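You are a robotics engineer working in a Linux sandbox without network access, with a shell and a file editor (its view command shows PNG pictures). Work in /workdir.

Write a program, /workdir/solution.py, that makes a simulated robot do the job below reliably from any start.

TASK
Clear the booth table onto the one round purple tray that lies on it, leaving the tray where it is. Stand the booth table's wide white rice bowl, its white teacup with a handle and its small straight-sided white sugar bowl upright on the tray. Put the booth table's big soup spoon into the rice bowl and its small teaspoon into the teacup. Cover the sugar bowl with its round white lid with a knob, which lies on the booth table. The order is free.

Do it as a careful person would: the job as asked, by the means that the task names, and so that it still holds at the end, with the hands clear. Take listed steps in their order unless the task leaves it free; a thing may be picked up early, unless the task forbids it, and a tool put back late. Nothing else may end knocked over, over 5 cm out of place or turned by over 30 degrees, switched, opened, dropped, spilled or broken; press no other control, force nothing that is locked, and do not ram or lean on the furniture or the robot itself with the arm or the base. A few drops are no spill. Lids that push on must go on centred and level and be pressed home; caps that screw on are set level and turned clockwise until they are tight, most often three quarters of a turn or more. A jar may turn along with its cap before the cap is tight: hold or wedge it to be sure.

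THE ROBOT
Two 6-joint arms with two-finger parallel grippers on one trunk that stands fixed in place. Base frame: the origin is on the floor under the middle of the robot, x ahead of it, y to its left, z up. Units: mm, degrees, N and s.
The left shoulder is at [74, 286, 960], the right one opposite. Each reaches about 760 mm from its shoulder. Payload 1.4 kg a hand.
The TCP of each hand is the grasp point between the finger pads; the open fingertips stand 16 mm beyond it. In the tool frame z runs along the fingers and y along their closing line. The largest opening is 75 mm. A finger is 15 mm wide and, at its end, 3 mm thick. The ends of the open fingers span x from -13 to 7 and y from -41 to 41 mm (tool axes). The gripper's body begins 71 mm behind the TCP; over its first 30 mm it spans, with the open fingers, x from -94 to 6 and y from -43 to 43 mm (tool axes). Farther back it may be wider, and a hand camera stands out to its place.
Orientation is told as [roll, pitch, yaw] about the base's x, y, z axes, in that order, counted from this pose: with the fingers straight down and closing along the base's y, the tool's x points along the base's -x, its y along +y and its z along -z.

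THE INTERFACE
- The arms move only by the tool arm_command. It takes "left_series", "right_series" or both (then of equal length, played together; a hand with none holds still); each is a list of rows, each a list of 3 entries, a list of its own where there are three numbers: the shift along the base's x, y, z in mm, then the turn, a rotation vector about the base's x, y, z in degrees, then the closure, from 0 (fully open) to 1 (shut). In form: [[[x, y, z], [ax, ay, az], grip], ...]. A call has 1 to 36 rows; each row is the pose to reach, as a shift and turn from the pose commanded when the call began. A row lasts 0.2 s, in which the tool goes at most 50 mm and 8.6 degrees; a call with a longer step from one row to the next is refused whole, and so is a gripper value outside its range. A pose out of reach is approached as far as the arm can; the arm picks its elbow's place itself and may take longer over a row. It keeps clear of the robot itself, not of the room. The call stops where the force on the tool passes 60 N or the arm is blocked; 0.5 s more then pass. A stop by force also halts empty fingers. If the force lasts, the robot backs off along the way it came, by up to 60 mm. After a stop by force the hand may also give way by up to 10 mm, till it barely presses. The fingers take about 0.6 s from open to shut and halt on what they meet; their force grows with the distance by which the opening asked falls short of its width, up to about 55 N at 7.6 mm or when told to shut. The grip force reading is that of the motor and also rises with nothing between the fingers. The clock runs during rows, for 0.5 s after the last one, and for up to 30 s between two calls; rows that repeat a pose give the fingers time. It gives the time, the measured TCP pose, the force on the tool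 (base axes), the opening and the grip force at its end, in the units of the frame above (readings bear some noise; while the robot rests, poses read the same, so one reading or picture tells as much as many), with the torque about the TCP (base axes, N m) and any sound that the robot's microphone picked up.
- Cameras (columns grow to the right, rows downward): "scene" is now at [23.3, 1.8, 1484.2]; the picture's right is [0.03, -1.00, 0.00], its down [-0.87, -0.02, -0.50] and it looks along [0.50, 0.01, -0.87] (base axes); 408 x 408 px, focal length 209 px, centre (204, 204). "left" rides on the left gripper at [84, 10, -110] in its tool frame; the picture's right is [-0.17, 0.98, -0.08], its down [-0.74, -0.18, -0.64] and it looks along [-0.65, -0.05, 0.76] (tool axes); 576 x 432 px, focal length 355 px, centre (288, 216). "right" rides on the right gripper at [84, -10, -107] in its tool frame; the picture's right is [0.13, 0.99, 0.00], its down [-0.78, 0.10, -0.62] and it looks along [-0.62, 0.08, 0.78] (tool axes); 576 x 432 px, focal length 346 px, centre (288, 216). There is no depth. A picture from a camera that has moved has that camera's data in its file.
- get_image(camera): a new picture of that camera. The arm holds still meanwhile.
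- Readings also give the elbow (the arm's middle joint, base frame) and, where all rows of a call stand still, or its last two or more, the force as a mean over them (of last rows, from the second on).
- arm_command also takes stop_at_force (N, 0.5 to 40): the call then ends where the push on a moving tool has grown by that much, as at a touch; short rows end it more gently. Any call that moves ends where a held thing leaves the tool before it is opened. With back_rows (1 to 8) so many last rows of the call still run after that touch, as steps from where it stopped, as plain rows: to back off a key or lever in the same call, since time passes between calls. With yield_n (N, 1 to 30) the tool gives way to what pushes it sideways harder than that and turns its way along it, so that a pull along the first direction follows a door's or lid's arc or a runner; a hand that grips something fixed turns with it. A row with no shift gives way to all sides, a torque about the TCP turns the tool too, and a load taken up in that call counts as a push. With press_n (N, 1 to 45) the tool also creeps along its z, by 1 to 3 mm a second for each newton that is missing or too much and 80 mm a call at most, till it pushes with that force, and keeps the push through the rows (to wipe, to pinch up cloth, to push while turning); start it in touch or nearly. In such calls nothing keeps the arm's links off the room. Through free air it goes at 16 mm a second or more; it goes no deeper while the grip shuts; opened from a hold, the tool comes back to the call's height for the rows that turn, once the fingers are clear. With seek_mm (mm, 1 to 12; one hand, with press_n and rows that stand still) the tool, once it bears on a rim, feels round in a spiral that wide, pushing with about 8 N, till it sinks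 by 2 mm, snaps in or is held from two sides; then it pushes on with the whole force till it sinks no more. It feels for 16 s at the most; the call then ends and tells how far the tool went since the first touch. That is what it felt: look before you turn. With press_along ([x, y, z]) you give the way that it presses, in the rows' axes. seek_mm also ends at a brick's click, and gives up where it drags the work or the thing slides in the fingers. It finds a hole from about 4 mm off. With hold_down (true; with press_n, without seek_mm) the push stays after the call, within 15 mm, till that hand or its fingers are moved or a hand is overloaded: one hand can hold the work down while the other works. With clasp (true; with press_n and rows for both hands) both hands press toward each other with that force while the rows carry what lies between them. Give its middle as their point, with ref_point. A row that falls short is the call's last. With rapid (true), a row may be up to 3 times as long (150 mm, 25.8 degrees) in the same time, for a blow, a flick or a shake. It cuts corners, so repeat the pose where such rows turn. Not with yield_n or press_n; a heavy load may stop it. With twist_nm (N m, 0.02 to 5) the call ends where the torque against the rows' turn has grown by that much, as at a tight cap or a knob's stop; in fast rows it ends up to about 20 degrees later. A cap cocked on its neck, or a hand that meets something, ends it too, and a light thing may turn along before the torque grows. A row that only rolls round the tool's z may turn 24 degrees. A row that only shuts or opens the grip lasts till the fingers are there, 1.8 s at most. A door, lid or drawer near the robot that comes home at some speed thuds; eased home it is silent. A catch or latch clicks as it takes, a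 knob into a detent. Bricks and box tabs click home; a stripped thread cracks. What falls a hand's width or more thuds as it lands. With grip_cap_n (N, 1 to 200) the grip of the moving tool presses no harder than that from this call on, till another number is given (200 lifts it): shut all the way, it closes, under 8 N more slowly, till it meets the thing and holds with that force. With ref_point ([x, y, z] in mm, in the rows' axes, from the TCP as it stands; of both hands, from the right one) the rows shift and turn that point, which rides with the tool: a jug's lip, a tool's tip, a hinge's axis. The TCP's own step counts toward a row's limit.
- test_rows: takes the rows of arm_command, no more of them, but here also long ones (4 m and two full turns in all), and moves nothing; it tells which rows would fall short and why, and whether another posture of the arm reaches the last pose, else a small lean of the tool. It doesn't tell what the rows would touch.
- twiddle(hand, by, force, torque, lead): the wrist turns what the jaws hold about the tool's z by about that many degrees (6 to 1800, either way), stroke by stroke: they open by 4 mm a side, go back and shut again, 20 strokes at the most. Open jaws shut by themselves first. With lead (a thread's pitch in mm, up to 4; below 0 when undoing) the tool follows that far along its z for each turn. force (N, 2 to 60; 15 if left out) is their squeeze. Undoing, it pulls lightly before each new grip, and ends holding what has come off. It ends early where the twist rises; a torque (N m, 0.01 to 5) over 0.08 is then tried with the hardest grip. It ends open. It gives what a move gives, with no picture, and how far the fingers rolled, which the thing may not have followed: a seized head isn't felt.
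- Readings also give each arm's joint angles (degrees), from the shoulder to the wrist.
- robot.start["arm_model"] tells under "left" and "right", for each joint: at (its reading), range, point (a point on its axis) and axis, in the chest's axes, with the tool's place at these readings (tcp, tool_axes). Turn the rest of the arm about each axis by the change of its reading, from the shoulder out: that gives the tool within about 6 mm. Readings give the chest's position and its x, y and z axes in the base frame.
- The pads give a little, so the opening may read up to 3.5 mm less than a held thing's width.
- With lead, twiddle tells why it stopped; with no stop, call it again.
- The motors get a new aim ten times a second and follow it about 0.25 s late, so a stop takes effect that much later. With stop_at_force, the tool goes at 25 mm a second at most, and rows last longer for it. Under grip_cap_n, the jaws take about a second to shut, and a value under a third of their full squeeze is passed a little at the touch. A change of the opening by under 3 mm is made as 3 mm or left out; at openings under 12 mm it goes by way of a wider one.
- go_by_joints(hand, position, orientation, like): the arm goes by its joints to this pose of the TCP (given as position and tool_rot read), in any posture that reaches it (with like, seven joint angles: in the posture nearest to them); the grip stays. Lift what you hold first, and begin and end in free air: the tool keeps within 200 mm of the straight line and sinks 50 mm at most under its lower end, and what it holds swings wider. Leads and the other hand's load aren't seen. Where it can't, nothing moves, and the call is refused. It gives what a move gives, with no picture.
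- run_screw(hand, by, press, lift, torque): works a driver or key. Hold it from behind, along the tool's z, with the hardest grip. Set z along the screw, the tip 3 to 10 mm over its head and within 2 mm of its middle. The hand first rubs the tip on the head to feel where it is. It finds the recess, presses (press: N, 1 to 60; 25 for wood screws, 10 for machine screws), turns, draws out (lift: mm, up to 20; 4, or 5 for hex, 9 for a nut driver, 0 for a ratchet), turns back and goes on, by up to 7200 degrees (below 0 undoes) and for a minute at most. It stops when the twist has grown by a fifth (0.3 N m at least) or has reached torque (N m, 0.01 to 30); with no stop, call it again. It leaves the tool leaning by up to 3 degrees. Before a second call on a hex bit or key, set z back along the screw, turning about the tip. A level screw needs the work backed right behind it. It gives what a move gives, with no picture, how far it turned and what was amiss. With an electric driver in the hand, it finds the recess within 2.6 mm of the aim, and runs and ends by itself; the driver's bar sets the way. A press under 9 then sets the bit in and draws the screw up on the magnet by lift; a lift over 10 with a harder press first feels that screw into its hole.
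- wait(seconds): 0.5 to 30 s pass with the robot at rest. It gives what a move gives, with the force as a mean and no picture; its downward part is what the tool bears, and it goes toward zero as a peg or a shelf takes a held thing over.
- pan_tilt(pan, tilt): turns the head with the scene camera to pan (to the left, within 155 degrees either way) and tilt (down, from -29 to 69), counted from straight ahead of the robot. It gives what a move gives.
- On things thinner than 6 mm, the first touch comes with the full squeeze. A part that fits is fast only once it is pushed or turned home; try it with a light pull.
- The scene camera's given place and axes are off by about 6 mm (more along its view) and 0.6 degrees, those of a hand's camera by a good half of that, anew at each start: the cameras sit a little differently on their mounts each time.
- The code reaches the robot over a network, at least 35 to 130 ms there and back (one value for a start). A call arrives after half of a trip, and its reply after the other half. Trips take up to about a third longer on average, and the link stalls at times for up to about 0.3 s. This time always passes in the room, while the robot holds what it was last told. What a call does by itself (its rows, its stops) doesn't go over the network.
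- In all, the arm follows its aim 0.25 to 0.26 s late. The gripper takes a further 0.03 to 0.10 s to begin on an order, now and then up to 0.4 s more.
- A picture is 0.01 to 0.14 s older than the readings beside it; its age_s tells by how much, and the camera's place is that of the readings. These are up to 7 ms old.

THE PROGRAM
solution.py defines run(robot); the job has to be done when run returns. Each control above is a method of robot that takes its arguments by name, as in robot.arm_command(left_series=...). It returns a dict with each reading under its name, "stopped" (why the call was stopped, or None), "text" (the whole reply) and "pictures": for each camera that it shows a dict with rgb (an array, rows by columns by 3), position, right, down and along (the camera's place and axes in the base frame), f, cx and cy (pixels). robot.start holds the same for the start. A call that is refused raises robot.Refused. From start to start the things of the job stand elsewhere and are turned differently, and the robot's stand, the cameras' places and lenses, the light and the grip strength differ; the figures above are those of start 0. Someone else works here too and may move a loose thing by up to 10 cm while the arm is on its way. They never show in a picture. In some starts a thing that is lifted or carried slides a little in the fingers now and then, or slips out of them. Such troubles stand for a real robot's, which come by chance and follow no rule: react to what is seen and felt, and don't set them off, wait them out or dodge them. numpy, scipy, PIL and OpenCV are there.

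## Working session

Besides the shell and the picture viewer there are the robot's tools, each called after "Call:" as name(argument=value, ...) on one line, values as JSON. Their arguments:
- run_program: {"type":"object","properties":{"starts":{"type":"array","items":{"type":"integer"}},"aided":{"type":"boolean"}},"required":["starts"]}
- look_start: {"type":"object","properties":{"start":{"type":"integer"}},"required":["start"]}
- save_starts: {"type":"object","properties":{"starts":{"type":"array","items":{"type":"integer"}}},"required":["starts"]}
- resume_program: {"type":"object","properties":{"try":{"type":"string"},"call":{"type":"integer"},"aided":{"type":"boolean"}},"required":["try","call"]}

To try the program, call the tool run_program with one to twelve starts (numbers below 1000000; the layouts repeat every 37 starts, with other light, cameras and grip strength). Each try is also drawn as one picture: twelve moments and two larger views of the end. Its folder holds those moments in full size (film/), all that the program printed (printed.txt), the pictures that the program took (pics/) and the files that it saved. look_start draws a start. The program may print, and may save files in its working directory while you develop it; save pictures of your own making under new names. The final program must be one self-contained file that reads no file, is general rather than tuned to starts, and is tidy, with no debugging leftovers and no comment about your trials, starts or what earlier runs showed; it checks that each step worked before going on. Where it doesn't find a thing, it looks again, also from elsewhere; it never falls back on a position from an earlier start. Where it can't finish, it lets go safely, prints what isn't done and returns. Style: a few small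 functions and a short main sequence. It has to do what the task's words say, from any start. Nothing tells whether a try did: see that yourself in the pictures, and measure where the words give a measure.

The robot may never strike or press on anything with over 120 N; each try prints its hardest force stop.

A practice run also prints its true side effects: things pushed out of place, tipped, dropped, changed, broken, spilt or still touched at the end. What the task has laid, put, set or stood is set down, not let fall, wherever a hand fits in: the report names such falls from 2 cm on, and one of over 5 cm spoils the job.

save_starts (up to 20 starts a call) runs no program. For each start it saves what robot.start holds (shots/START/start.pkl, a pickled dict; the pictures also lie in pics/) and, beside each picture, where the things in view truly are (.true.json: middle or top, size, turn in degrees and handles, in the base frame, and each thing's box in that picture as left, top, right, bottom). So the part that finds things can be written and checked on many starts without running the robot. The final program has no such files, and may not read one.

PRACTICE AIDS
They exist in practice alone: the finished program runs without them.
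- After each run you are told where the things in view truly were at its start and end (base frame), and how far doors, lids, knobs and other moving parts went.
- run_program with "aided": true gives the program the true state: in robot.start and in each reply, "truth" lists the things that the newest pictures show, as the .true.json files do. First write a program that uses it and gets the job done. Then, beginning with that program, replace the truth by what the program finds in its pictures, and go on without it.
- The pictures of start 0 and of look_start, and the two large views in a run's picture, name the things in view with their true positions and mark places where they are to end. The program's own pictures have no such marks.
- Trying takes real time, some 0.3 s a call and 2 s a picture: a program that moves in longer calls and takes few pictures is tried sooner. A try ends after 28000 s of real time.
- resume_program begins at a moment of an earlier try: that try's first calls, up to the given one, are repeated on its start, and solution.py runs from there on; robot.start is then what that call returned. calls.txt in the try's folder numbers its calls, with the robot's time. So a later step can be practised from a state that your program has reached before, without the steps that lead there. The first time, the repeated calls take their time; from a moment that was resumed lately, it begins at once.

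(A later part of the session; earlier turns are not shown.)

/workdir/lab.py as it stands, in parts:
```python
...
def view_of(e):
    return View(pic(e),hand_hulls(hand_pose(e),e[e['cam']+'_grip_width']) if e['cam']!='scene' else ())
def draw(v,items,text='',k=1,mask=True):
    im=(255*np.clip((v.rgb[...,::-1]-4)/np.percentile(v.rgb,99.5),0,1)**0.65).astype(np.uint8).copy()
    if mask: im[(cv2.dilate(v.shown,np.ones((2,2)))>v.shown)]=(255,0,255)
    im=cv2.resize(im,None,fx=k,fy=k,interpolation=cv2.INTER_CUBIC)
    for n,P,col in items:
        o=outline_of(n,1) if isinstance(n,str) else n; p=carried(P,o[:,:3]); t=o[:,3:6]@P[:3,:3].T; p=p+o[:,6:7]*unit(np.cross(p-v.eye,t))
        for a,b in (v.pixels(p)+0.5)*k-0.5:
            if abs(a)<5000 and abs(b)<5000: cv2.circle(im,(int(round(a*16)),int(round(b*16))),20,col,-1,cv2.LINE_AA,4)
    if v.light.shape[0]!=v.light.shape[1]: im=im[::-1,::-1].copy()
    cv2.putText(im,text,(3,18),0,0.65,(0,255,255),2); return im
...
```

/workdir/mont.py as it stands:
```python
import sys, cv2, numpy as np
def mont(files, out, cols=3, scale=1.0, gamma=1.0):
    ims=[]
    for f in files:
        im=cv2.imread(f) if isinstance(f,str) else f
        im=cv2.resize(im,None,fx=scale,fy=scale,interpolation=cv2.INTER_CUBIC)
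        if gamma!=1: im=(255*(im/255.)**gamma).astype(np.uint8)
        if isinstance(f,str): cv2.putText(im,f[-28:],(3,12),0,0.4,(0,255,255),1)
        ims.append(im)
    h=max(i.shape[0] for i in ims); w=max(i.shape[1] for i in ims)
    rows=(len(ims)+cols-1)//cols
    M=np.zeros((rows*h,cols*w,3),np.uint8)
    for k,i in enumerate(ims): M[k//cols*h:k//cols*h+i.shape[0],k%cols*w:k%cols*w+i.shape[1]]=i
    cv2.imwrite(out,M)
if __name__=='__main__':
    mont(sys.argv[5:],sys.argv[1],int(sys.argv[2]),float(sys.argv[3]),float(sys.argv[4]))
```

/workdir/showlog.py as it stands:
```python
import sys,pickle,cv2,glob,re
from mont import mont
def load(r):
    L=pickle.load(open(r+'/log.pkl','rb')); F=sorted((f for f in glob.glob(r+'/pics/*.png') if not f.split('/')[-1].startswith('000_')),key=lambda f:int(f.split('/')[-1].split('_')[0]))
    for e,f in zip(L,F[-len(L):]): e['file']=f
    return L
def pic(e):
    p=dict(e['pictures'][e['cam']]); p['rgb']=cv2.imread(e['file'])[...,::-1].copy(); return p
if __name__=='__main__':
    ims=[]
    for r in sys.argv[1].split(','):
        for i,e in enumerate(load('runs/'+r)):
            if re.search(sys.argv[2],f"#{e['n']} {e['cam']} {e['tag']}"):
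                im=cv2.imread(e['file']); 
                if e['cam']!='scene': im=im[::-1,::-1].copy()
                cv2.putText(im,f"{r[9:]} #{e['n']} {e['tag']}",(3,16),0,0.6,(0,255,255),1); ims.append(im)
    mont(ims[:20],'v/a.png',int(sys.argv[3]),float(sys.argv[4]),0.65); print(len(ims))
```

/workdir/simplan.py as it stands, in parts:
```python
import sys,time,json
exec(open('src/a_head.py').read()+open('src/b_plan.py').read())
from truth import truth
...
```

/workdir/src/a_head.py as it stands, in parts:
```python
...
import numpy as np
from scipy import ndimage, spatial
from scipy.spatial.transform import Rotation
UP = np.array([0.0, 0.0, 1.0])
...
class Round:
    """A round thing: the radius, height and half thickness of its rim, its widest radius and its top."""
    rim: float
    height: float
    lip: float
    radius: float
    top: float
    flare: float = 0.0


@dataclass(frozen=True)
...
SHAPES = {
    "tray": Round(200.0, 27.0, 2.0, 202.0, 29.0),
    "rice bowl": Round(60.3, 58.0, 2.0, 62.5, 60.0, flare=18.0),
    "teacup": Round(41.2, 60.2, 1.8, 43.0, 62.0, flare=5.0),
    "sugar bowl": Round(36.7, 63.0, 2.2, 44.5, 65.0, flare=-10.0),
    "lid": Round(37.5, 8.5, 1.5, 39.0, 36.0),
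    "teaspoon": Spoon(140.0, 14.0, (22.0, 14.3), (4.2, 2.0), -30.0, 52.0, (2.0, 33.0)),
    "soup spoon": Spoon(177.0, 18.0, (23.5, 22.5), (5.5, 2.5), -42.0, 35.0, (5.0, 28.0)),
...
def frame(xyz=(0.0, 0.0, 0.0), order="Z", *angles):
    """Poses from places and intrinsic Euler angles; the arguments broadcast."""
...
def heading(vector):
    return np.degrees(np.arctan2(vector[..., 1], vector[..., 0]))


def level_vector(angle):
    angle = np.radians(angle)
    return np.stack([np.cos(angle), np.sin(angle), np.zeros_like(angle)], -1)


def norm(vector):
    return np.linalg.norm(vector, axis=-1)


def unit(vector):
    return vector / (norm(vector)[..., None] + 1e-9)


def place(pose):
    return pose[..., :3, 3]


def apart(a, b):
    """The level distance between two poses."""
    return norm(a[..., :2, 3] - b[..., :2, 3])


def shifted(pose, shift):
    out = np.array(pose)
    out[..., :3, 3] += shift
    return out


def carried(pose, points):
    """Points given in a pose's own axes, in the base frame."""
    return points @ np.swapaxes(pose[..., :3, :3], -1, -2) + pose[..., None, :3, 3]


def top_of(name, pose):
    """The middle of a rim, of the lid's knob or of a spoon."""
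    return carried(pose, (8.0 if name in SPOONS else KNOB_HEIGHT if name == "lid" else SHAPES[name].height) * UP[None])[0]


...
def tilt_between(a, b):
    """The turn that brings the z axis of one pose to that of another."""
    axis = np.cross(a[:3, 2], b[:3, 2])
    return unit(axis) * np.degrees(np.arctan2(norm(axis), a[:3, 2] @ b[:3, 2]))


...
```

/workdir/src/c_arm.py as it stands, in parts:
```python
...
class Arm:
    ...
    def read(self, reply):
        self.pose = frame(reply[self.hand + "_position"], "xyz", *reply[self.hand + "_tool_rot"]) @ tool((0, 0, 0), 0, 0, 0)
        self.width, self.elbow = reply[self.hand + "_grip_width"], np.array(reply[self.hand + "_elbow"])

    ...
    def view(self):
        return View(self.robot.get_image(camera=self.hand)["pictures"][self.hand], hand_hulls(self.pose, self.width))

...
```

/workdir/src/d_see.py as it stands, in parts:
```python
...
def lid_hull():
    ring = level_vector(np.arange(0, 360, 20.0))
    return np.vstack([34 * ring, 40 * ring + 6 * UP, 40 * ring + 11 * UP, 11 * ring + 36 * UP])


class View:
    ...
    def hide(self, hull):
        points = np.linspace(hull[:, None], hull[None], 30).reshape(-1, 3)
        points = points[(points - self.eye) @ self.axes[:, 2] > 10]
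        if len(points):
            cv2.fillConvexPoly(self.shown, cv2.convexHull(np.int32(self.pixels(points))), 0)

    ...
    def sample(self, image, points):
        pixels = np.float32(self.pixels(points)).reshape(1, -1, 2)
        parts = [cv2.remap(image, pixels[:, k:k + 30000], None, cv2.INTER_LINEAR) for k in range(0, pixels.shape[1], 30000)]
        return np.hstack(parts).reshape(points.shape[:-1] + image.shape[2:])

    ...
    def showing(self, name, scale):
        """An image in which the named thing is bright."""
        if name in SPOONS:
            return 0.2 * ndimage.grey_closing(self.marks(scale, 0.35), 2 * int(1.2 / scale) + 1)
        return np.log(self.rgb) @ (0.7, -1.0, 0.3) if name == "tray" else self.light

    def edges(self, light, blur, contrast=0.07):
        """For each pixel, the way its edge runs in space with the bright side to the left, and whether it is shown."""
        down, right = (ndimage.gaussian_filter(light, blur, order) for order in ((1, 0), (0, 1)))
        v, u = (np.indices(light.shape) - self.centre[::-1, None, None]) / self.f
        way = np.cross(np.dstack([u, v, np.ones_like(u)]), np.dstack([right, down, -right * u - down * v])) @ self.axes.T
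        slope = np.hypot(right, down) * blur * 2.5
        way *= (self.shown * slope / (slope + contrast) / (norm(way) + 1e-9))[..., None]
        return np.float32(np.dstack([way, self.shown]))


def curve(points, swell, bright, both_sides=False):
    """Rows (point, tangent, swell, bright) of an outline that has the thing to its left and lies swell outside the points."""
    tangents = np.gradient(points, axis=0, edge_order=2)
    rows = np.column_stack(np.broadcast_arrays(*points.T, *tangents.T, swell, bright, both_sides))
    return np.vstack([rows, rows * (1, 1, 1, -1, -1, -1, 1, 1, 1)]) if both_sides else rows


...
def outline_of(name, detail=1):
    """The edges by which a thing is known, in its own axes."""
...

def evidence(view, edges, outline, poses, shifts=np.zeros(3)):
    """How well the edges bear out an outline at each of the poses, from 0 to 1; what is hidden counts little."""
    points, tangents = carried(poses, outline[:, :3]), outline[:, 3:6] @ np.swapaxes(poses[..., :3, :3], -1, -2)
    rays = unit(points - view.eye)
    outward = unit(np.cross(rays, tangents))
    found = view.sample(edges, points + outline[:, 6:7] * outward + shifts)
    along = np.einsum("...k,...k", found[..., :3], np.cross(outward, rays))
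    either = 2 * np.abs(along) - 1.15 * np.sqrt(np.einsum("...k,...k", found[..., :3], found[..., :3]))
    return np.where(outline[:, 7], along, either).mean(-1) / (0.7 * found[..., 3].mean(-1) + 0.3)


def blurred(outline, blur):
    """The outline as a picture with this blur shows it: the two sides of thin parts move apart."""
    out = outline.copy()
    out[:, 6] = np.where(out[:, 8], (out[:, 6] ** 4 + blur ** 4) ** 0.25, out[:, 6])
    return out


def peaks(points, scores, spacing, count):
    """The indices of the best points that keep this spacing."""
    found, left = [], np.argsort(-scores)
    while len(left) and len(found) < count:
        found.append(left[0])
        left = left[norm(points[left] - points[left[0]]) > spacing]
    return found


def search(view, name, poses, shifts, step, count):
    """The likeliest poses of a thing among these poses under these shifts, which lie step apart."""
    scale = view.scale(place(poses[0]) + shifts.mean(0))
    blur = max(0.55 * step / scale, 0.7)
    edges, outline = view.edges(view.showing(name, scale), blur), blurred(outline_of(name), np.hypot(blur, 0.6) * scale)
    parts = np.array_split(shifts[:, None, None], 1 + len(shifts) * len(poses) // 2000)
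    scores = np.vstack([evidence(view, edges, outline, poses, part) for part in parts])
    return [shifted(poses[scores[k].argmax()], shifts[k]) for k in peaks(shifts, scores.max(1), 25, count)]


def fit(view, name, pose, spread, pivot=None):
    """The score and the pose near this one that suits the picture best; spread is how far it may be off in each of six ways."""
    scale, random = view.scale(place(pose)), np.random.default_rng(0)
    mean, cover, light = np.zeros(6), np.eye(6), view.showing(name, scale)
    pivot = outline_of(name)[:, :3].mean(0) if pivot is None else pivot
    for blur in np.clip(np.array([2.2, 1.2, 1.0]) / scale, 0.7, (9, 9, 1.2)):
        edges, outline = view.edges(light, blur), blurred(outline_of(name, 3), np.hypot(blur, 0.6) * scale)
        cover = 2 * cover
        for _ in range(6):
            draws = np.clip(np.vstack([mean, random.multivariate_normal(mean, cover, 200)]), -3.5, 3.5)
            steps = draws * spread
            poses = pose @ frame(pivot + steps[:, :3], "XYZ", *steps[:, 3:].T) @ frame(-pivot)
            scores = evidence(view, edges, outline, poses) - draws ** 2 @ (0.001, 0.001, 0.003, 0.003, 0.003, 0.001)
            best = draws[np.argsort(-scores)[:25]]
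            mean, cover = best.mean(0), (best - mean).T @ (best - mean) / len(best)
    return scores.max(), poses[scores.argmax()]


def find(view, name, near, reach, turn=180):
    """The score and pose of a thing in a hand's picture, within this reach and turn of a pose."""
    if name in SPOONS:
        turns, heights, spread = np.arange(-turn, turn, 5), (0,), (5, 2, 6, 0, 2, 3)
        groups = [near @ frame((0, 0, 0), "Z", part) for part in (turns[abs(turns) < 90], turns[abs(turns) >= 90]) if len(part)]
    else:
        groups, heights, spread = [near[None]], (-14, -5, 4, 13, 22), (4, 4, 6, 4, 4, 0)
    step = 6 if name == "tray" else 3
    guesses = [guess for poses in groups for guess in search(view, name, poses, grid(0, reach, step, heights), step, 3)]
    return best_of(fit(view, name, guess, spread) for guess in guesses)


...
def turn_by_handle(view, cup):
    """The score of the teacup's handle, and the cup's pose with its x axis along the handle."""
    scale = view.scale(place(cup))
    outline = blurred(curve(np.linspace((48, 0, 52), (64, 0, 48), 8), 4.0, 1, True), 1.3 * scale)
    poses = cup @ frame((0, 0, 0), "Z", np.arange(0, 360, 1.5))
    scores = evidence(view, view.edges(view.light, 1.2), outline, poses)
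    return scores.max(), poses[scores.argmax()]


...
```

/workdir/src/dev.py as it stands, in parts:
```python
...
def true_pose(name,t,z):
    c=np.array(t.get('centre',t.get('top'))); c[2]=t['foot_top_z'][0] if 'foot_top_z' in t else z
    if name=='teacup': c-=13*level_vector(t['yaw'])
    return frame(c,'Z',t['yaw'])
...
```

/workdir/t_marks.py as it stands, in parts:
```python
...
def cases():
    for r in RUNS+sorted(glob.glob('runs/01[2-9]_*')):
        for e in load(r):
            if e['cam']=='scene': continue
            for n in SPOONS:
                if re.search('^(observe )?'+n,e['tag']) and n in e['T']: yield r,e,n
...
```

View /workdir/v/a.png

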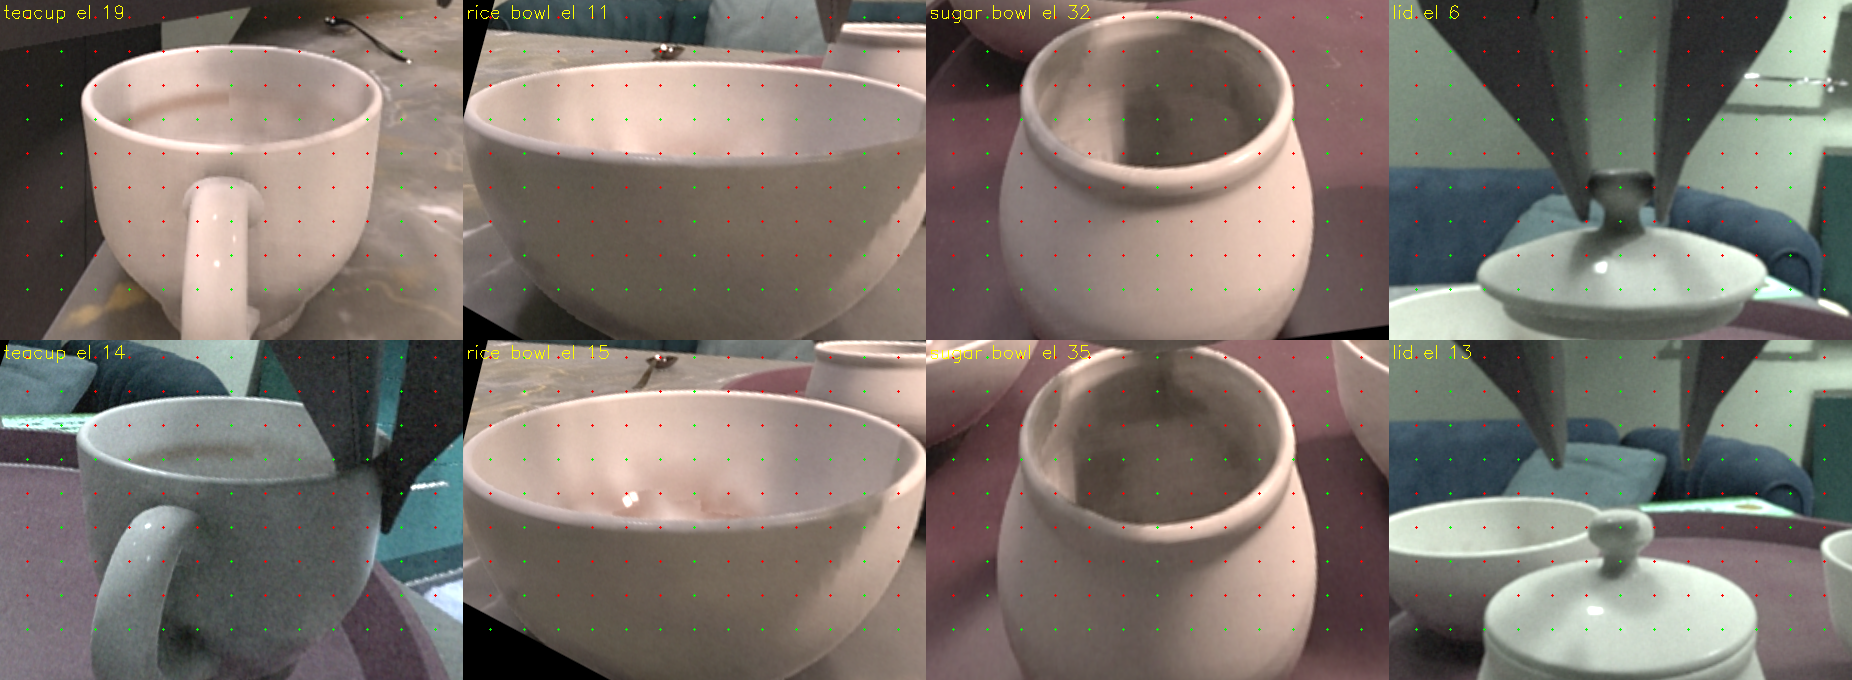

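```bash
cd /workdir && python3 - <<'EOF'
s=open('src/a_head.py').read()
s=s.replace('from scipy import ndimage, spatial','from scipy import interpolate, ndimage, spatial')
s=s.replace('''    """A round thing: the radius, height and half thickness of its rim, its widest radius and its top."""''','''    """A round thing: the radius, height and half thickness of its rim, its widest radius, its top,
    the slant of its wall at the rim, and its profile as (radius, height) from the foot up."""''')
s=s.replace('''    flare: float = 0.0
''','''    flare: float = 0.0
    profile: tuple = ()
''')
a=s.index('    "rice bowl": Round'); b=s.index('    "teaspoon": Spoon')
s=s[:a]+'''    "rice bowl": Round(60.3, 58.0, 2.0, 62.5, 60.0, 18.0, ((30, 5), (40, 12), (50, 23), (57, 37), (60.5, 48), (62, 56))),
    "teacup": Round(41.2, 60.2, 1.8, 43.0, 62.0, 5.0, ((25, 7), (33, 13), (38.5, 23), (41, 35), (42.2, 47), (43, 58))),
    "sugar bowl": Round(36.7, 63.0, 2.2, 44.5, 65.0, -10.0, ((32, 4), (39, 10), (43, 19), (44.5, 29), (43, 40), (39.5, 51), (37.5, 60))),
    "lid": Round(37.5, 8.5, 1.5, 39.0, 36.0, 0.0, ((33, 0), (34, 6.5), (38.5, 8.5), (31, 13), (20, 16.5), (9, 19), (5.5, 22), (7, 27))),
'''+s[b:]
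open('src/a_head.py','w').write(s)
s=open('src/d_see.py').read()
a=s.index('def evidence(')
s=s[:a]+'''def flanks(profile, eye, count):
    """The outline rows where rays from the eye graze a round body with this profile."""
    out, up = interpolate.pchip_interpolate(range(len(profile)), profile, np.linspace(0, len(profile) - 1, count)).T
    slant = -np.gradient(out) / np.gradient(up)
    cosine = (out + slant * (up - eye[2])) / norm(eye[:2])
    out, up, slant, cosine = np.tile(np.array([out, up, slant, cosine])[:, np.abs(cosine) < 1], 2)[..., None]
    ways = level_vector(heading(eye) + np.degrees(np.arccos(cosine[:, 0])) * np.repeat((-1, 1), len(out) // 2))
    points = out * ways + up * UP
    return np.pad(np.hstack([points, np.cross(ways + slant * UP, points - eye)]), ((0, 0), (0, 3)))


def outline_in(view, name, pose, detail, blur):
    """A thing's outline as a view shows it in about this pose: with its flanks, less what it hides itself,
    and with the two sides of thin parts moved apart by the blur."""
    outline, profile = outline_of(name, detail), np.array(getattr(SHAPES[name], "profile", ()))
    outline[:, 6] = np.where(outline[:, 8], (outline[:, 6] ** 4 + blur ** 4) ** 0.25, outline[:, 6])
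    eye = carried(np.linalg.inv(pose), view.eye[None])[0]
    if not len(profile) or norm(eye) > 380:
        return outline
    outline = np.vstack([outline, flanks(profile, eye, 12 * detail)])
    before = outline[:, :3] + np.arange(4, 90, 4)[:, None, None] * unit(eye - outline[:, :3])
    inside = np.interp(before[..., 2] + outline[:, 6], profile[:, 1], profile[:, 0], 0, 0) > norm(before[..., :2]) + 1
    return outline[~inside.any(0)]


'''+s[a:]
a=s.index('def blurred('); b=s.index('def peaks')
s=s[:a]+s[b:]
a=s.index('def search('); b=s.index('def find(')
s=s[:a]+'''def search(view, name, poses, shifts, step, count):
    """The likeliest poses of a thing among these poses under these shifts, which lie step apart."""
    usual = shifted(poses[len(poses) // 2], shifts.mean(0))
    scale = view.scale(place(usual))
    blur = max(0.55 * step / scale, 0.7)
    edges, outline = view.edges(view.showing(name, scale), blur), outline_in(view, name, usual, 1, np.hypot(blur, 0.6) * scale)
    parts = np.array_split(shifts[:, None, None], 1 + len(shifts) * len(poses) // 2000)
    scores = np.vstack([evidence(view, edges, outline, poses, part) for part in parts])
    return [shifted(poses[scores[k].argmax()], shifts[k]) for k in peaks(shifts, scores.max(1), 4 * step, count)]


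def fit(view, name, pose, spread, pivot=None):
    """The score and the pose near this one that suits the picture best; spread is how far it may be off in each of six ways."""
    scale, random = view.scale(place(pose)), np.random.default_rng(0)
    mean, cover, light, found = np.zeros(6), np.eye(6), view.showing(name, scale), pose
    pivot = outline_of(name)[:, :3].mean(0) if pivot is None else pivot
    for blur, sharp in zip(np.clip(np.array([2.0, 1.0, 1.0]) / scale, 0.7, (9, 9, 1.2)), (False, True, True)):
        edges, outline = view.edges(light, blur, sharp), outline_in(view, name, found, 3, np.hypot(blur, 0.6) * scale)
        cover = 2 * cover
        for _ in range(6):
            draws = np.clip(np.vstack([mean, random.multivariate_normal(mean, cover, 200)]), -3.5, 3.5)
            steps = draws * spread
            poses = pose @ frame(pivot + steps[:, :3], "XYZ", *steps[:, 3:].T) @ frame(-pivot)
            order = np.argsort(draws ** 2 @ (0.001, 0.001, 0.003, 0.003, 0.003, 0.001) - evidence(view, edges, outline, poses))
            best, found = draws[order[:25]], poses[order[0]]
            mean, cover = best.mean(0), (best - mean).T @ (best - mean) / len(best)
    return evidence(view, view.edges(light, blur), outline, found), found


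'''+s[b:]
s=s.replace('''    def edges(self, light, blur, contrast=0.07):
        """For each pixel, the way its edge runs in space with the bright side to the left, and whether it is shown."""''','''    def edges(self, light, blur, sharp=False):
        """For each pixel, the way its edge runs in space with the bright side to the left, and whether it is shown.
        Strong edges count little more than weak ones; if sharp, they count fully only along their crest."""''')
s=s.replace('''        way *= (self.shown * slope / (slope + contrast) / (norm(way) + 1e-9))[..., None]''','''        crest = ndimage.maximum_filter(slope, 2 * int(1.7 * blur) + 1) if sharp else slope
        way *= (self.shown * slope / (crest + 0.07) / (norm(way) + 1e-9))[..., None]''')
s=s.replace('''    scale = view.scale(place(cup))
    outline = blurred(curve(np.linspace((48, 0, 52), (64, 0, 48), 8), 4.0, 1, True), 1.3 * scale)
''','''    outline = curve(np.linspace((48, 0, 52), (64, 0, 48), 8), 4.0, 1, True)
''')
open('src/d_see.py','w').write(s)
s=open('lab.py').read()
s=s.replace("o=outline_of(n,1) if isinstance(n,str) else n","o=outline_in(v,n,P,1,0) if isinstance(n,str) else n")
open('lab.py','w').write(s)
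EOF
cat > t_cal.py <<'EOF'
from lab import *
import dataclasses
name=sys.argv[1]; C=[]
for r in sorted(glob.glob('runs/01[2-9]_*')):
    for e in load(r):
        for n,P,s,w in e['found']:
            if n==name and e['cam']!='scene' and s>0.44:
                v=view_of(e); d=v.eye-top_of(n,P)
                if norm(d)<230 and 0.1<unit(d)[2]<0.75:
                    for m,Q,_,_ in e['found']:
                        if m=='lid' and n!='lid': v.hide(carried(Q,lid_hull()))
                    C.append([v,P])
print(name,len(C)); C=C[::max(1,len(C)//16)]
for it in range(4):
    prof=np.array(SHAPES[name].profile,float); acc=np.zeros((len(prof),41)); D=np.linspace(-4,4,41)
    for c in C:
        v=c[0]
        if it: c[1]=fit(v,name,c[1],(1.5,1.5,1.5,1.5,1.5,0))[1]
        P=c[1]; o=outline_in(v,name,P,5,0); o=o[o[:,6]==0]
        p=carried(P,o[:,:3]); rays=unit(p-v.eye); nrm=unit(np.cross(rays,o[:,3:6]@P[:3,:3].T))
        f=v.sample(v.edges(v.light,1.2,True),p+D[:,None,None]*nrm); al=np.abs((f[...,:3]*np.cross(nrm,rays)).sum(-1))
        u=np.interp(o[:,2],prof[:,1],range(len(prof)))
        for k in range(len(prof)): acc[k]+=al**2@np.maximum(1-np.abs(u-k)/0.8,0)
    off=np.where(acc.max(1)>1,D[acc.argmax(1)],0)
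    t=unit(np.gradient(prof,axis=0)); print(off,acc.max(1))
    if name=='lid': off[[1,2]]=0; off=np.clip(off,-1,1)
    prof+=off[:,None]*np.column_stack([t[:,1],-t[:,0]])
    SHAPES[name]=dataclasses.replace(SHAPES[name],profile=tuple(map(tuple,prof.round(1).tolist())))
print(name,SHAPES[name].profile)
EOF
(python3 t_cal.py teacup; python3 t_cal.py "rice bowl") > /tmp/a.txt 2>&1 & (python3 t_cal.py "sugar bowl"; python3 t_cal.py lid) > /tmp/b.txt 2>&1; wait; cat /tmp/a.txt /tmp/b.txt
```

```text
teacup 13
[-0.2 -3.8 -2.2 -1.6 -1.2 -1. ] [ 2.6 29.9 39.  61.4 74.8 42.5]
[-0.2  0.2  0.   0.   0.   0.2] [36.1 75.8 72.1 87.  97.4 49. ]
[0.  0.  0.  0.2 0.  0. ] [28.8 72.5 70.9 81.7 91.4 48.1]
[-0.2  0.   0.   0.   0.   0. ] [34.5 73.7 69.8 91.6 95.3 45.5]
teacup ((24.5, 7.4), (30.3, 15.4), (36.4, 23.8), (39.6, 35.2), (41.0, 47.1), (42.2, 58.1))
rice bowl 15
[ 0.   0.8  0.4  0.6  0.  -0.4] [ 0.1  5.9 15.8 40.5 73.6 58.8]
[ 0.  -0.4 -0.2  0.   0.   0.2] [  0.    6.1  25.6  61.7 106.1  72.5]
[ 0.  -0.2  0.   0.   0.   0. ] [  0.    6.1  22.8  57.9 102.5  74.2]
[0. 0. 0. 0. 0. 0.] [  0.1   6.1  23.9  59.7 105.1  75. ]
rice bowl ((30.0, 5.0), (40.1, 11.8), (50.1, 22.9), (57.6, 36.8), (60.5, 48.0), (61.8, 56.1))
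sugar bowl 27
[-0.6 -2.  -1.6  0.2  0.4  0.4  1.6] [  4.6  24.4  46.1  85.9 127.1 128.6  82.2]
[ 0.  -0.4  0.   0.   0.   0.2 -0.2] [  8.4  38.8  69.  128.8 175.4 166.8  99.1]
[ 0.2 -0.2  0.   0.   0.   0.   0. ] [ 15.   47.9  78.8 135.3 172.6 184.8 107.9]
[0. 0. 0. 0. 0. 0. 0.] [ 21.9  49.7  80.1 137.5 179.2 190.5 106. ]
sugar bowl ((31.8, 4.4), (36.9, 11.5), (41.5, 19.4), (44.7, 29.0), (43.4, 40.1), (40.1, 51.1), (38.9, 60.3))
lid 31
[ 3.6  3.2  0.6 -0.2 -1.  -1.  -0.6  0.8] [  6.4   6.4 108.8  74.5  13.3  30.1 113.3  54.2]
[ 3.4  3.6  0.6  0.   0.  -0.4  0.   0.2] [ 12.1   9.7 134.6  71.    7.4  40.2 130.5  71.4]
[ 4.   3.6  0.6  0.   0.2 -0.4  0.   0. ] [  6.4   9.5 130.4  76.    8.1  53.4 138.   69.2]
[ 4.   3.6  0.6  0.   0.  -0.2  0.   0. ] [  1.6  10.1 124.9  86.7   8.6  55.9 140.1  67.7]
lid ((37.0, 0.2), (34.0, 6.5), (38.5, 8.5), (30.9, 12.8), (19.7, 15.7), (8.1, 17.1), (4.9, 21.9), (8.0, 26.7))
```

```bash
cd /workdir && python3 - <<'EOF'
s=open('src/a_head.py').read()
a=s.index('    "rice bowl": Round'); b=s.index('    "teaspoon": Spoon')
s=s[:a]+'''    "rice bowl": Round(60.3, 58.0, 2.0, 62.5, 60.0, 18.0, ((30, 5), (40, 12), (50, 23), (57.6, 37), (60.5, 48), (61.8, 56))),
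    "teacup": Round(41.2, 60.2, 1.8, 43.0, 62.0, 5.0, ((24.5, 7.5), (30, 15), (36.5, 24), (39.6, 35), (41, 47), (42.2, 58))),
    "sugar bowl": Round(36.7, 63.0, 2.2, 44.5, 65.0, -10.0,
                        ((31.5, 4), (36.6, 11), (41.3, 19), (44.7, 29), (43.4, 40), (40.1, 51), (38.5, 60))),
    "lid": Round(37.5, 8.5, 1.5, 39.0, 36.0, 0.0, ((38.5, 8.5), (31, 12.8), (20, 15.7), (8, 17.2), (5, 22), (8, 26.7))),
'''+s[b:]
open('src/a_head.py','w').write(s)
EOF
cat > t_round.py <<'EOF'
from lab import *
ims=[]; rng=np.random.default_rng(0); A={}
for r in sorted(glob.glob('runs/'+sys.argv[1])):
    for e in load(r):
        for n,P,s,w in e['found']:
            if re.search(sys.argv[2],n) and e['cam']!='scene' and w=='observe':
                v=view_of(e); T=true_pose(n,e['T'][n],0); d=v.eye-top_of(n,T); far=norm(d)>230
                if apart(P,T)>45: continue
                t=time.time(); N=frame(place(P)+rng.normal(0,5,3)); sc,Q=find(v,n,N,60 if far else 27)
                err=top_of(n,Q)-top_of(n,T); A.setdefault((n,far),[]).append(err@unit(d))
                print(r[9:],e['n'],n,'%.2f -> %.2f'%(s,sc),'d %.0f el %.0f'%(norm(d),np.degrees(np.arcsin(unit(d)[2]))),top_of(n,P)-top_of(n,T),'->',err,'tilt',tilt_between(np.eye(4),Q)[:2],'%.1fs'%(time.time()-t))
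                if not far: ims.append((sc,draw(v,[(n,Q,(0,255,0))],f"{r[14:]} {e['n']} {sc:.2f}")))
for k,a in A.items(): print(k,len(a),'toward eye %.1f +- %.1f'%(np.mean(a),np.std(a)))
mont([i for s,i in sorted(ims,key=lambda a:a[0])[:12]],sys.argv[3],4,0.8)
EOF
python3 t_round.py '013_*' 'teacup|rice' v/a.png > /tmp/a.txt 2>&1 & python3 t_round.py '013_*' 'sugar|lid' v/b.png > /tmp/b.txt 2>&1; wait; cat /tmp/a.txt /tmp/b.txt | grep -v " d [23][3-9][0-9] \| d 3[0-9][0-9] "
```

```text
start0 12 rice bowl 0.67 -> 0.60 d 185 el 36 [ 1.2 -3.4  1.2] -> [ 1.4 -2.8  0.7] tilt [-0.7 -3.1] 0.6s
start0 14 rice bowl 0.60 -> 0.59 d 177 el 30 [ 0.1 -2.2  1. ] -> [-0.  -2.7  1.2] tilt [-1.3 -3.8] 0.6s
start0 71 teacup 0.57 -> 0.54 d 170 el 21 [-4.  12.4  5.5] -> [-3.9 13.7  4.7] tilt [-1.   3.1] 0.7s
start0 73 teacup 0.44 -> 0.43 d 166 el 12 [-2.5 13.8  4.5] -> [-3.  13.3  4.1] tilt [-1.   2.8] 0.7s
start1 36 rice bowl 0.61 -> 0.60 d 182 el 54 [1.  6.6 3.3] -> [1.6 6.2 2.5] tilt [ 5.4 -0.1] 0.6s
start1 38 rice bowl 0.61 -> 0.60 d 175 el 49 [-0.9  6.2  4.7] -> [-0.8  6.3  3.9] tilt [ 3.  -1.4] 0.6s
start1 60 teacup 0.46 -> 0.46 d 155 el 20 [-3.2 11.5 -0.6] -> [-1.9  5.2  1.5] tilt [-1.7 -0.2] 0.7s
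start1 62 teacup 0.45 -> 0.49 d 136 el 14 [-20.6  30.9   2.2] -> [-4.2  7.2  0.1] tilt [-0.3  0.6] 0.7s
start1 73 teacup 0.41 -> 0.45 d 156 el 25 [8.1 6.  5.2] -> [6.1 5.7 6.6] tilt [ 1.1 -2.5] 0.7s
start1 75 teacup 0.42 -> 0.44 d 148 el 20 [7.2 3.5 6.1] -> [3.7 3.4 7.3] tilt [ 2.  -1.8] 0.7s
start2 35 rice bowl 0.45 -> 0.41 d 162 el 18 [ -8.   -9.6 -10.4] -> [ -9.8 -18.  -11.8] tilt [-0.3  1.5] 0.7s
start2 37 rice bowl 0.32 -> 0.34 d 144 el 12 [-2.8  5.4 -7.3] -> [-6.4 -6.6 -9.4] tilt [-0.6  3.3] 0.7s
start2 48 teacup 0.62 -> 0.59 d 168 el 18 [-4.   5.7  4.3] -> [-6.7  6.8  4.7] tilt [4.1 1.3] 0.7s
start2 60 rice bowl 0.52 -> 0.48 d 162 el 16 [-3.1 -0.9 10.4] -> [-3.8 -2.5 10.8] tilt [1.8 1.2] 0.7s
start2 62 rice bowl 0.44 -> 0.49 d 160 el 12 [-3.7  5.4  9.9] -> [-4.2 -3.8 11. ] tilt [1.5 1.7] 0.7s
start2 83 teacup 0.63 -> 0.66 d 160 el 19 [ -0.5 -10.4   9.5] -> [-1.5 -9.3  8.6] tilt [0.6 3.2] 0.7s
start2 85 teacup 0.41 -> 0.58 d 160 el 11 [-5.3 15.3  9.4] -> [-0.2 -9.4  7.8] tilt [0.5 3.2] 0.7s
start2 106 teacup 0.62 -> 0.58 d 160 el 18 [-1.9 -9.3  9.5] -> [-2.3 -8.8  8.6] tilt [1.5 2.8] 0.7s
start2 108 teacup 0.42 -> 0.54 d 162 el 12 [-19.1  -4.1  13.5] -> [-1.2 -8.8  8.3] tilt [1.3 2.7] 0.7s
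start2 119 teacup 0.59 -> 0.55 d 163 el 18 [-6.  6.  5.] -> [-6.8  6.2  4.9] tilt [3.5 1.2] 0.7s
start2 121 teacup 0.34 -> 0.29 d 157 el 10 [10.3 21.2  6.8] -> [34.9 25.  32.6] tilt [ 7.5 -3.1] 0.7s
start2 132 teacup 0.65 -> 0.66 d 160 el 18 [ -0.4 -10.2   9.2] -> [-1.  -9.5  8.6] tilt [1.1 2.9] 0.7s
start2 134 teacup 0.61 -> 0.63 d 162 el 12 [ -0.2 -10.1   8.3] -> [-0.1 -9.7  7.9] tilt [0.6 3. ] 0.7s
start3 34 rice bowl 0.51 -> 0.53 d 175 el 30 [ 3.6  5.4 -7.6] -> [ 1.9  6.3 -8.2] tilt [0.6 2.9] 0.6s
start3 36 rice bowl 0.58 -> 0.55 d 163 el 25 [ 2.6  2.  -9.2] -> [  2.4   1.7 -10.1] tilt [-0.3  2.5] 0.7s
start3 57 teacup 0.54 -> 0.53 d 153 el 21 [-7.4  2.7 14.7] -> [-6.9  4.6 14.8] tilt [ 1.8 -0.7] 0.7s
start3 59 teacup 0.38 -> 0.48 d 159 el 16 [ 2.9  6.6 21.1] -> [-6.5  4.  14.9] tilt [ 1.4 -0.2] 0.7s
('teacup', np.True_) 20 toward eye 12.2 +- 4.6
('rice bowl', np.True_) 8 toward eye 3.0 +- 3.5
('rice bowl', np.False_) 10 toward eye -0.7 +- 6.6
('teacup', np.False_) 17 toward eye 4.9 +- 7.2
start0 35 sugar bowl 0.43 -> 0.23 d 153 el 23 [11.9 29.3 34. ] -> [11.6 12.7 42. ] tilt [4.9 7.2] 0.7s
start0 37 sugar bowl 0.27 -> 0.20 d 146 el 28 [ 3.9 20.9 41.4] -> [-10.3  17.4  42.7] tilt [-2.2  4.5] 0.7s
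start0 48 sugar bowl 0.58 -> 0.55 d 149 el 24 [3.7 4.7 8.6] -> [3.4 5.9 8.6] tilt [ 3.7 -2.7] 0.7s
start0 50 sugar bowl 0.52 -> 0.56 d 149 el 16 [1.  6.9 7.8] -> [1.7 5.3 8.3] tilt [ 3.8 -2.7] 0.7s
start0 96 lid 0.65 -> 0.71 d 159 el 21 [ 3.8 -4.5  2.7] -> [ 3.5 -3.9  2.3] tilt [-2.3 -3.4] 0.6s
start0 98 lid 0.75 -> 0.71 d 152 el 14 [ 1.9 -4.1  2.2] -> [ 0.9 -5.7  2.9] tilt [-1.6 -3.7] 0.6s
start1 12 sugar bowl 0.60 -> 0.56 d 147 el 37 [2.6 3.7 0.9] -> [2.5 3.6 1.5] tilt [ 0.8 -3.3] 0.7s
start1 14 sugar bowl 0.54 -> 0.54 d 146 el 32 [1.1 2.6 1.1] -> [1.1 2.7 1.4] tilt [ 0.1 -3.2] 0.7s
start1 98 lid 0.82 -> 0.74 d 150 el 39 [ 6.8 -0.5  0.4] -> [ 6.1 -0.1  0.9] tilt [-0.7 -2.6] 0.5s
start1 100 lid 0.66 -> 0.67 d 151 el 35 [ 7.6 -0.3 -0.6] -> [ 5.5 -0.4  0.8] tilt [-0.7 -2.9] 0.5s
start2 12 sugar bowl 0.66 -> 0.57 d 169 el 30 [-10.5   4.7   4. ] -> [-10.3   4.6   3.1] tilt [3.3 0.3] 0.7s
start2 14 sugar bowl 0.55 -> 0.51 d 163 el 22 [-9.9  3.   3.9] -> [-9.3  3.1  3.3] tilt [3.5 0.6] 0.7s
start2 158 lid 0.70 -> 0.64 d 163 el 27 [-4.9 -2.7  4.3] -> [-5.9 -3.6  5.4] tilt [2.9 0.3] 0.6s
start2 160 lid 0.76 -> 0.76 d 162 el 20 [-5.  -4.9  5.9] -> [-5.4 -5.   5.7] tilt [2.7 0.2] 0.6s
start2 191 lid 0.74 -> 0.75 d 157 el 20 [-5.6 -4.4  5.4] -> [-6.2 -4.9  5.6] tilt [2.8 0.5] 0.6s
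start2 193 lid 0.78 -> 0.75 d 162 el 18 [-5.1 -4.2  5.6] -> [-5.8 -5.   6. ] tilt [2.7 0.4] 0.6s
start2 208 lid 0.68 -> 0.72 d 149 el 23 [6.6 5.4 2.6] -> [7.2 4.1 2.6] tilt [ 2.7 -2.3] 0.6s
start2 210 lid 0.71 -> 0.74 d 149 el 17 [6.  3.6 1.5] -> [6.8 2.2 1.1] tilt [ 2.3 -2.7] 0.6s
start3 12 sugar bowl 0.57 -> 0.53 d 148 el 26 [-1.3  3.4  9.4] -> [-0.7  3.6  9.6] tilt [ 3.1 -3.9] 0.7s
start3 14 sugar bowl 0.48 -> 0.48 d 151 el 20 [2.7 3.2 7.9] -> [-1.1  2.8  9.3] tilt [ 3.3 -3.8] 0.7s
start3 82 lid 0.69 -> 0.73 d 149 el 24 [ 3.3 -0.   9.5] -> [ 2.6 -0.8  9.6] tilt [ 0.9 -1.9] 0.6s
start3 84 lid 0.68 -> 0.71 d 151 el 17 [ 0.8 -3.  10.1] -> [ 2.3 -2.2 10.4] tilt [ 0.6 -1.6] 0.6s
('sugar bowl', np.True_) 11 toward eye 5.6 +- 4.2
('sugar bowl', np.False_) 10 toward eye 5.3 +- 8.2
('lid', np.True_) 12 toward eye 6.6 +- 4.7
('lid', np.False_) 12 toward eye 3.4 +- 4.7
```

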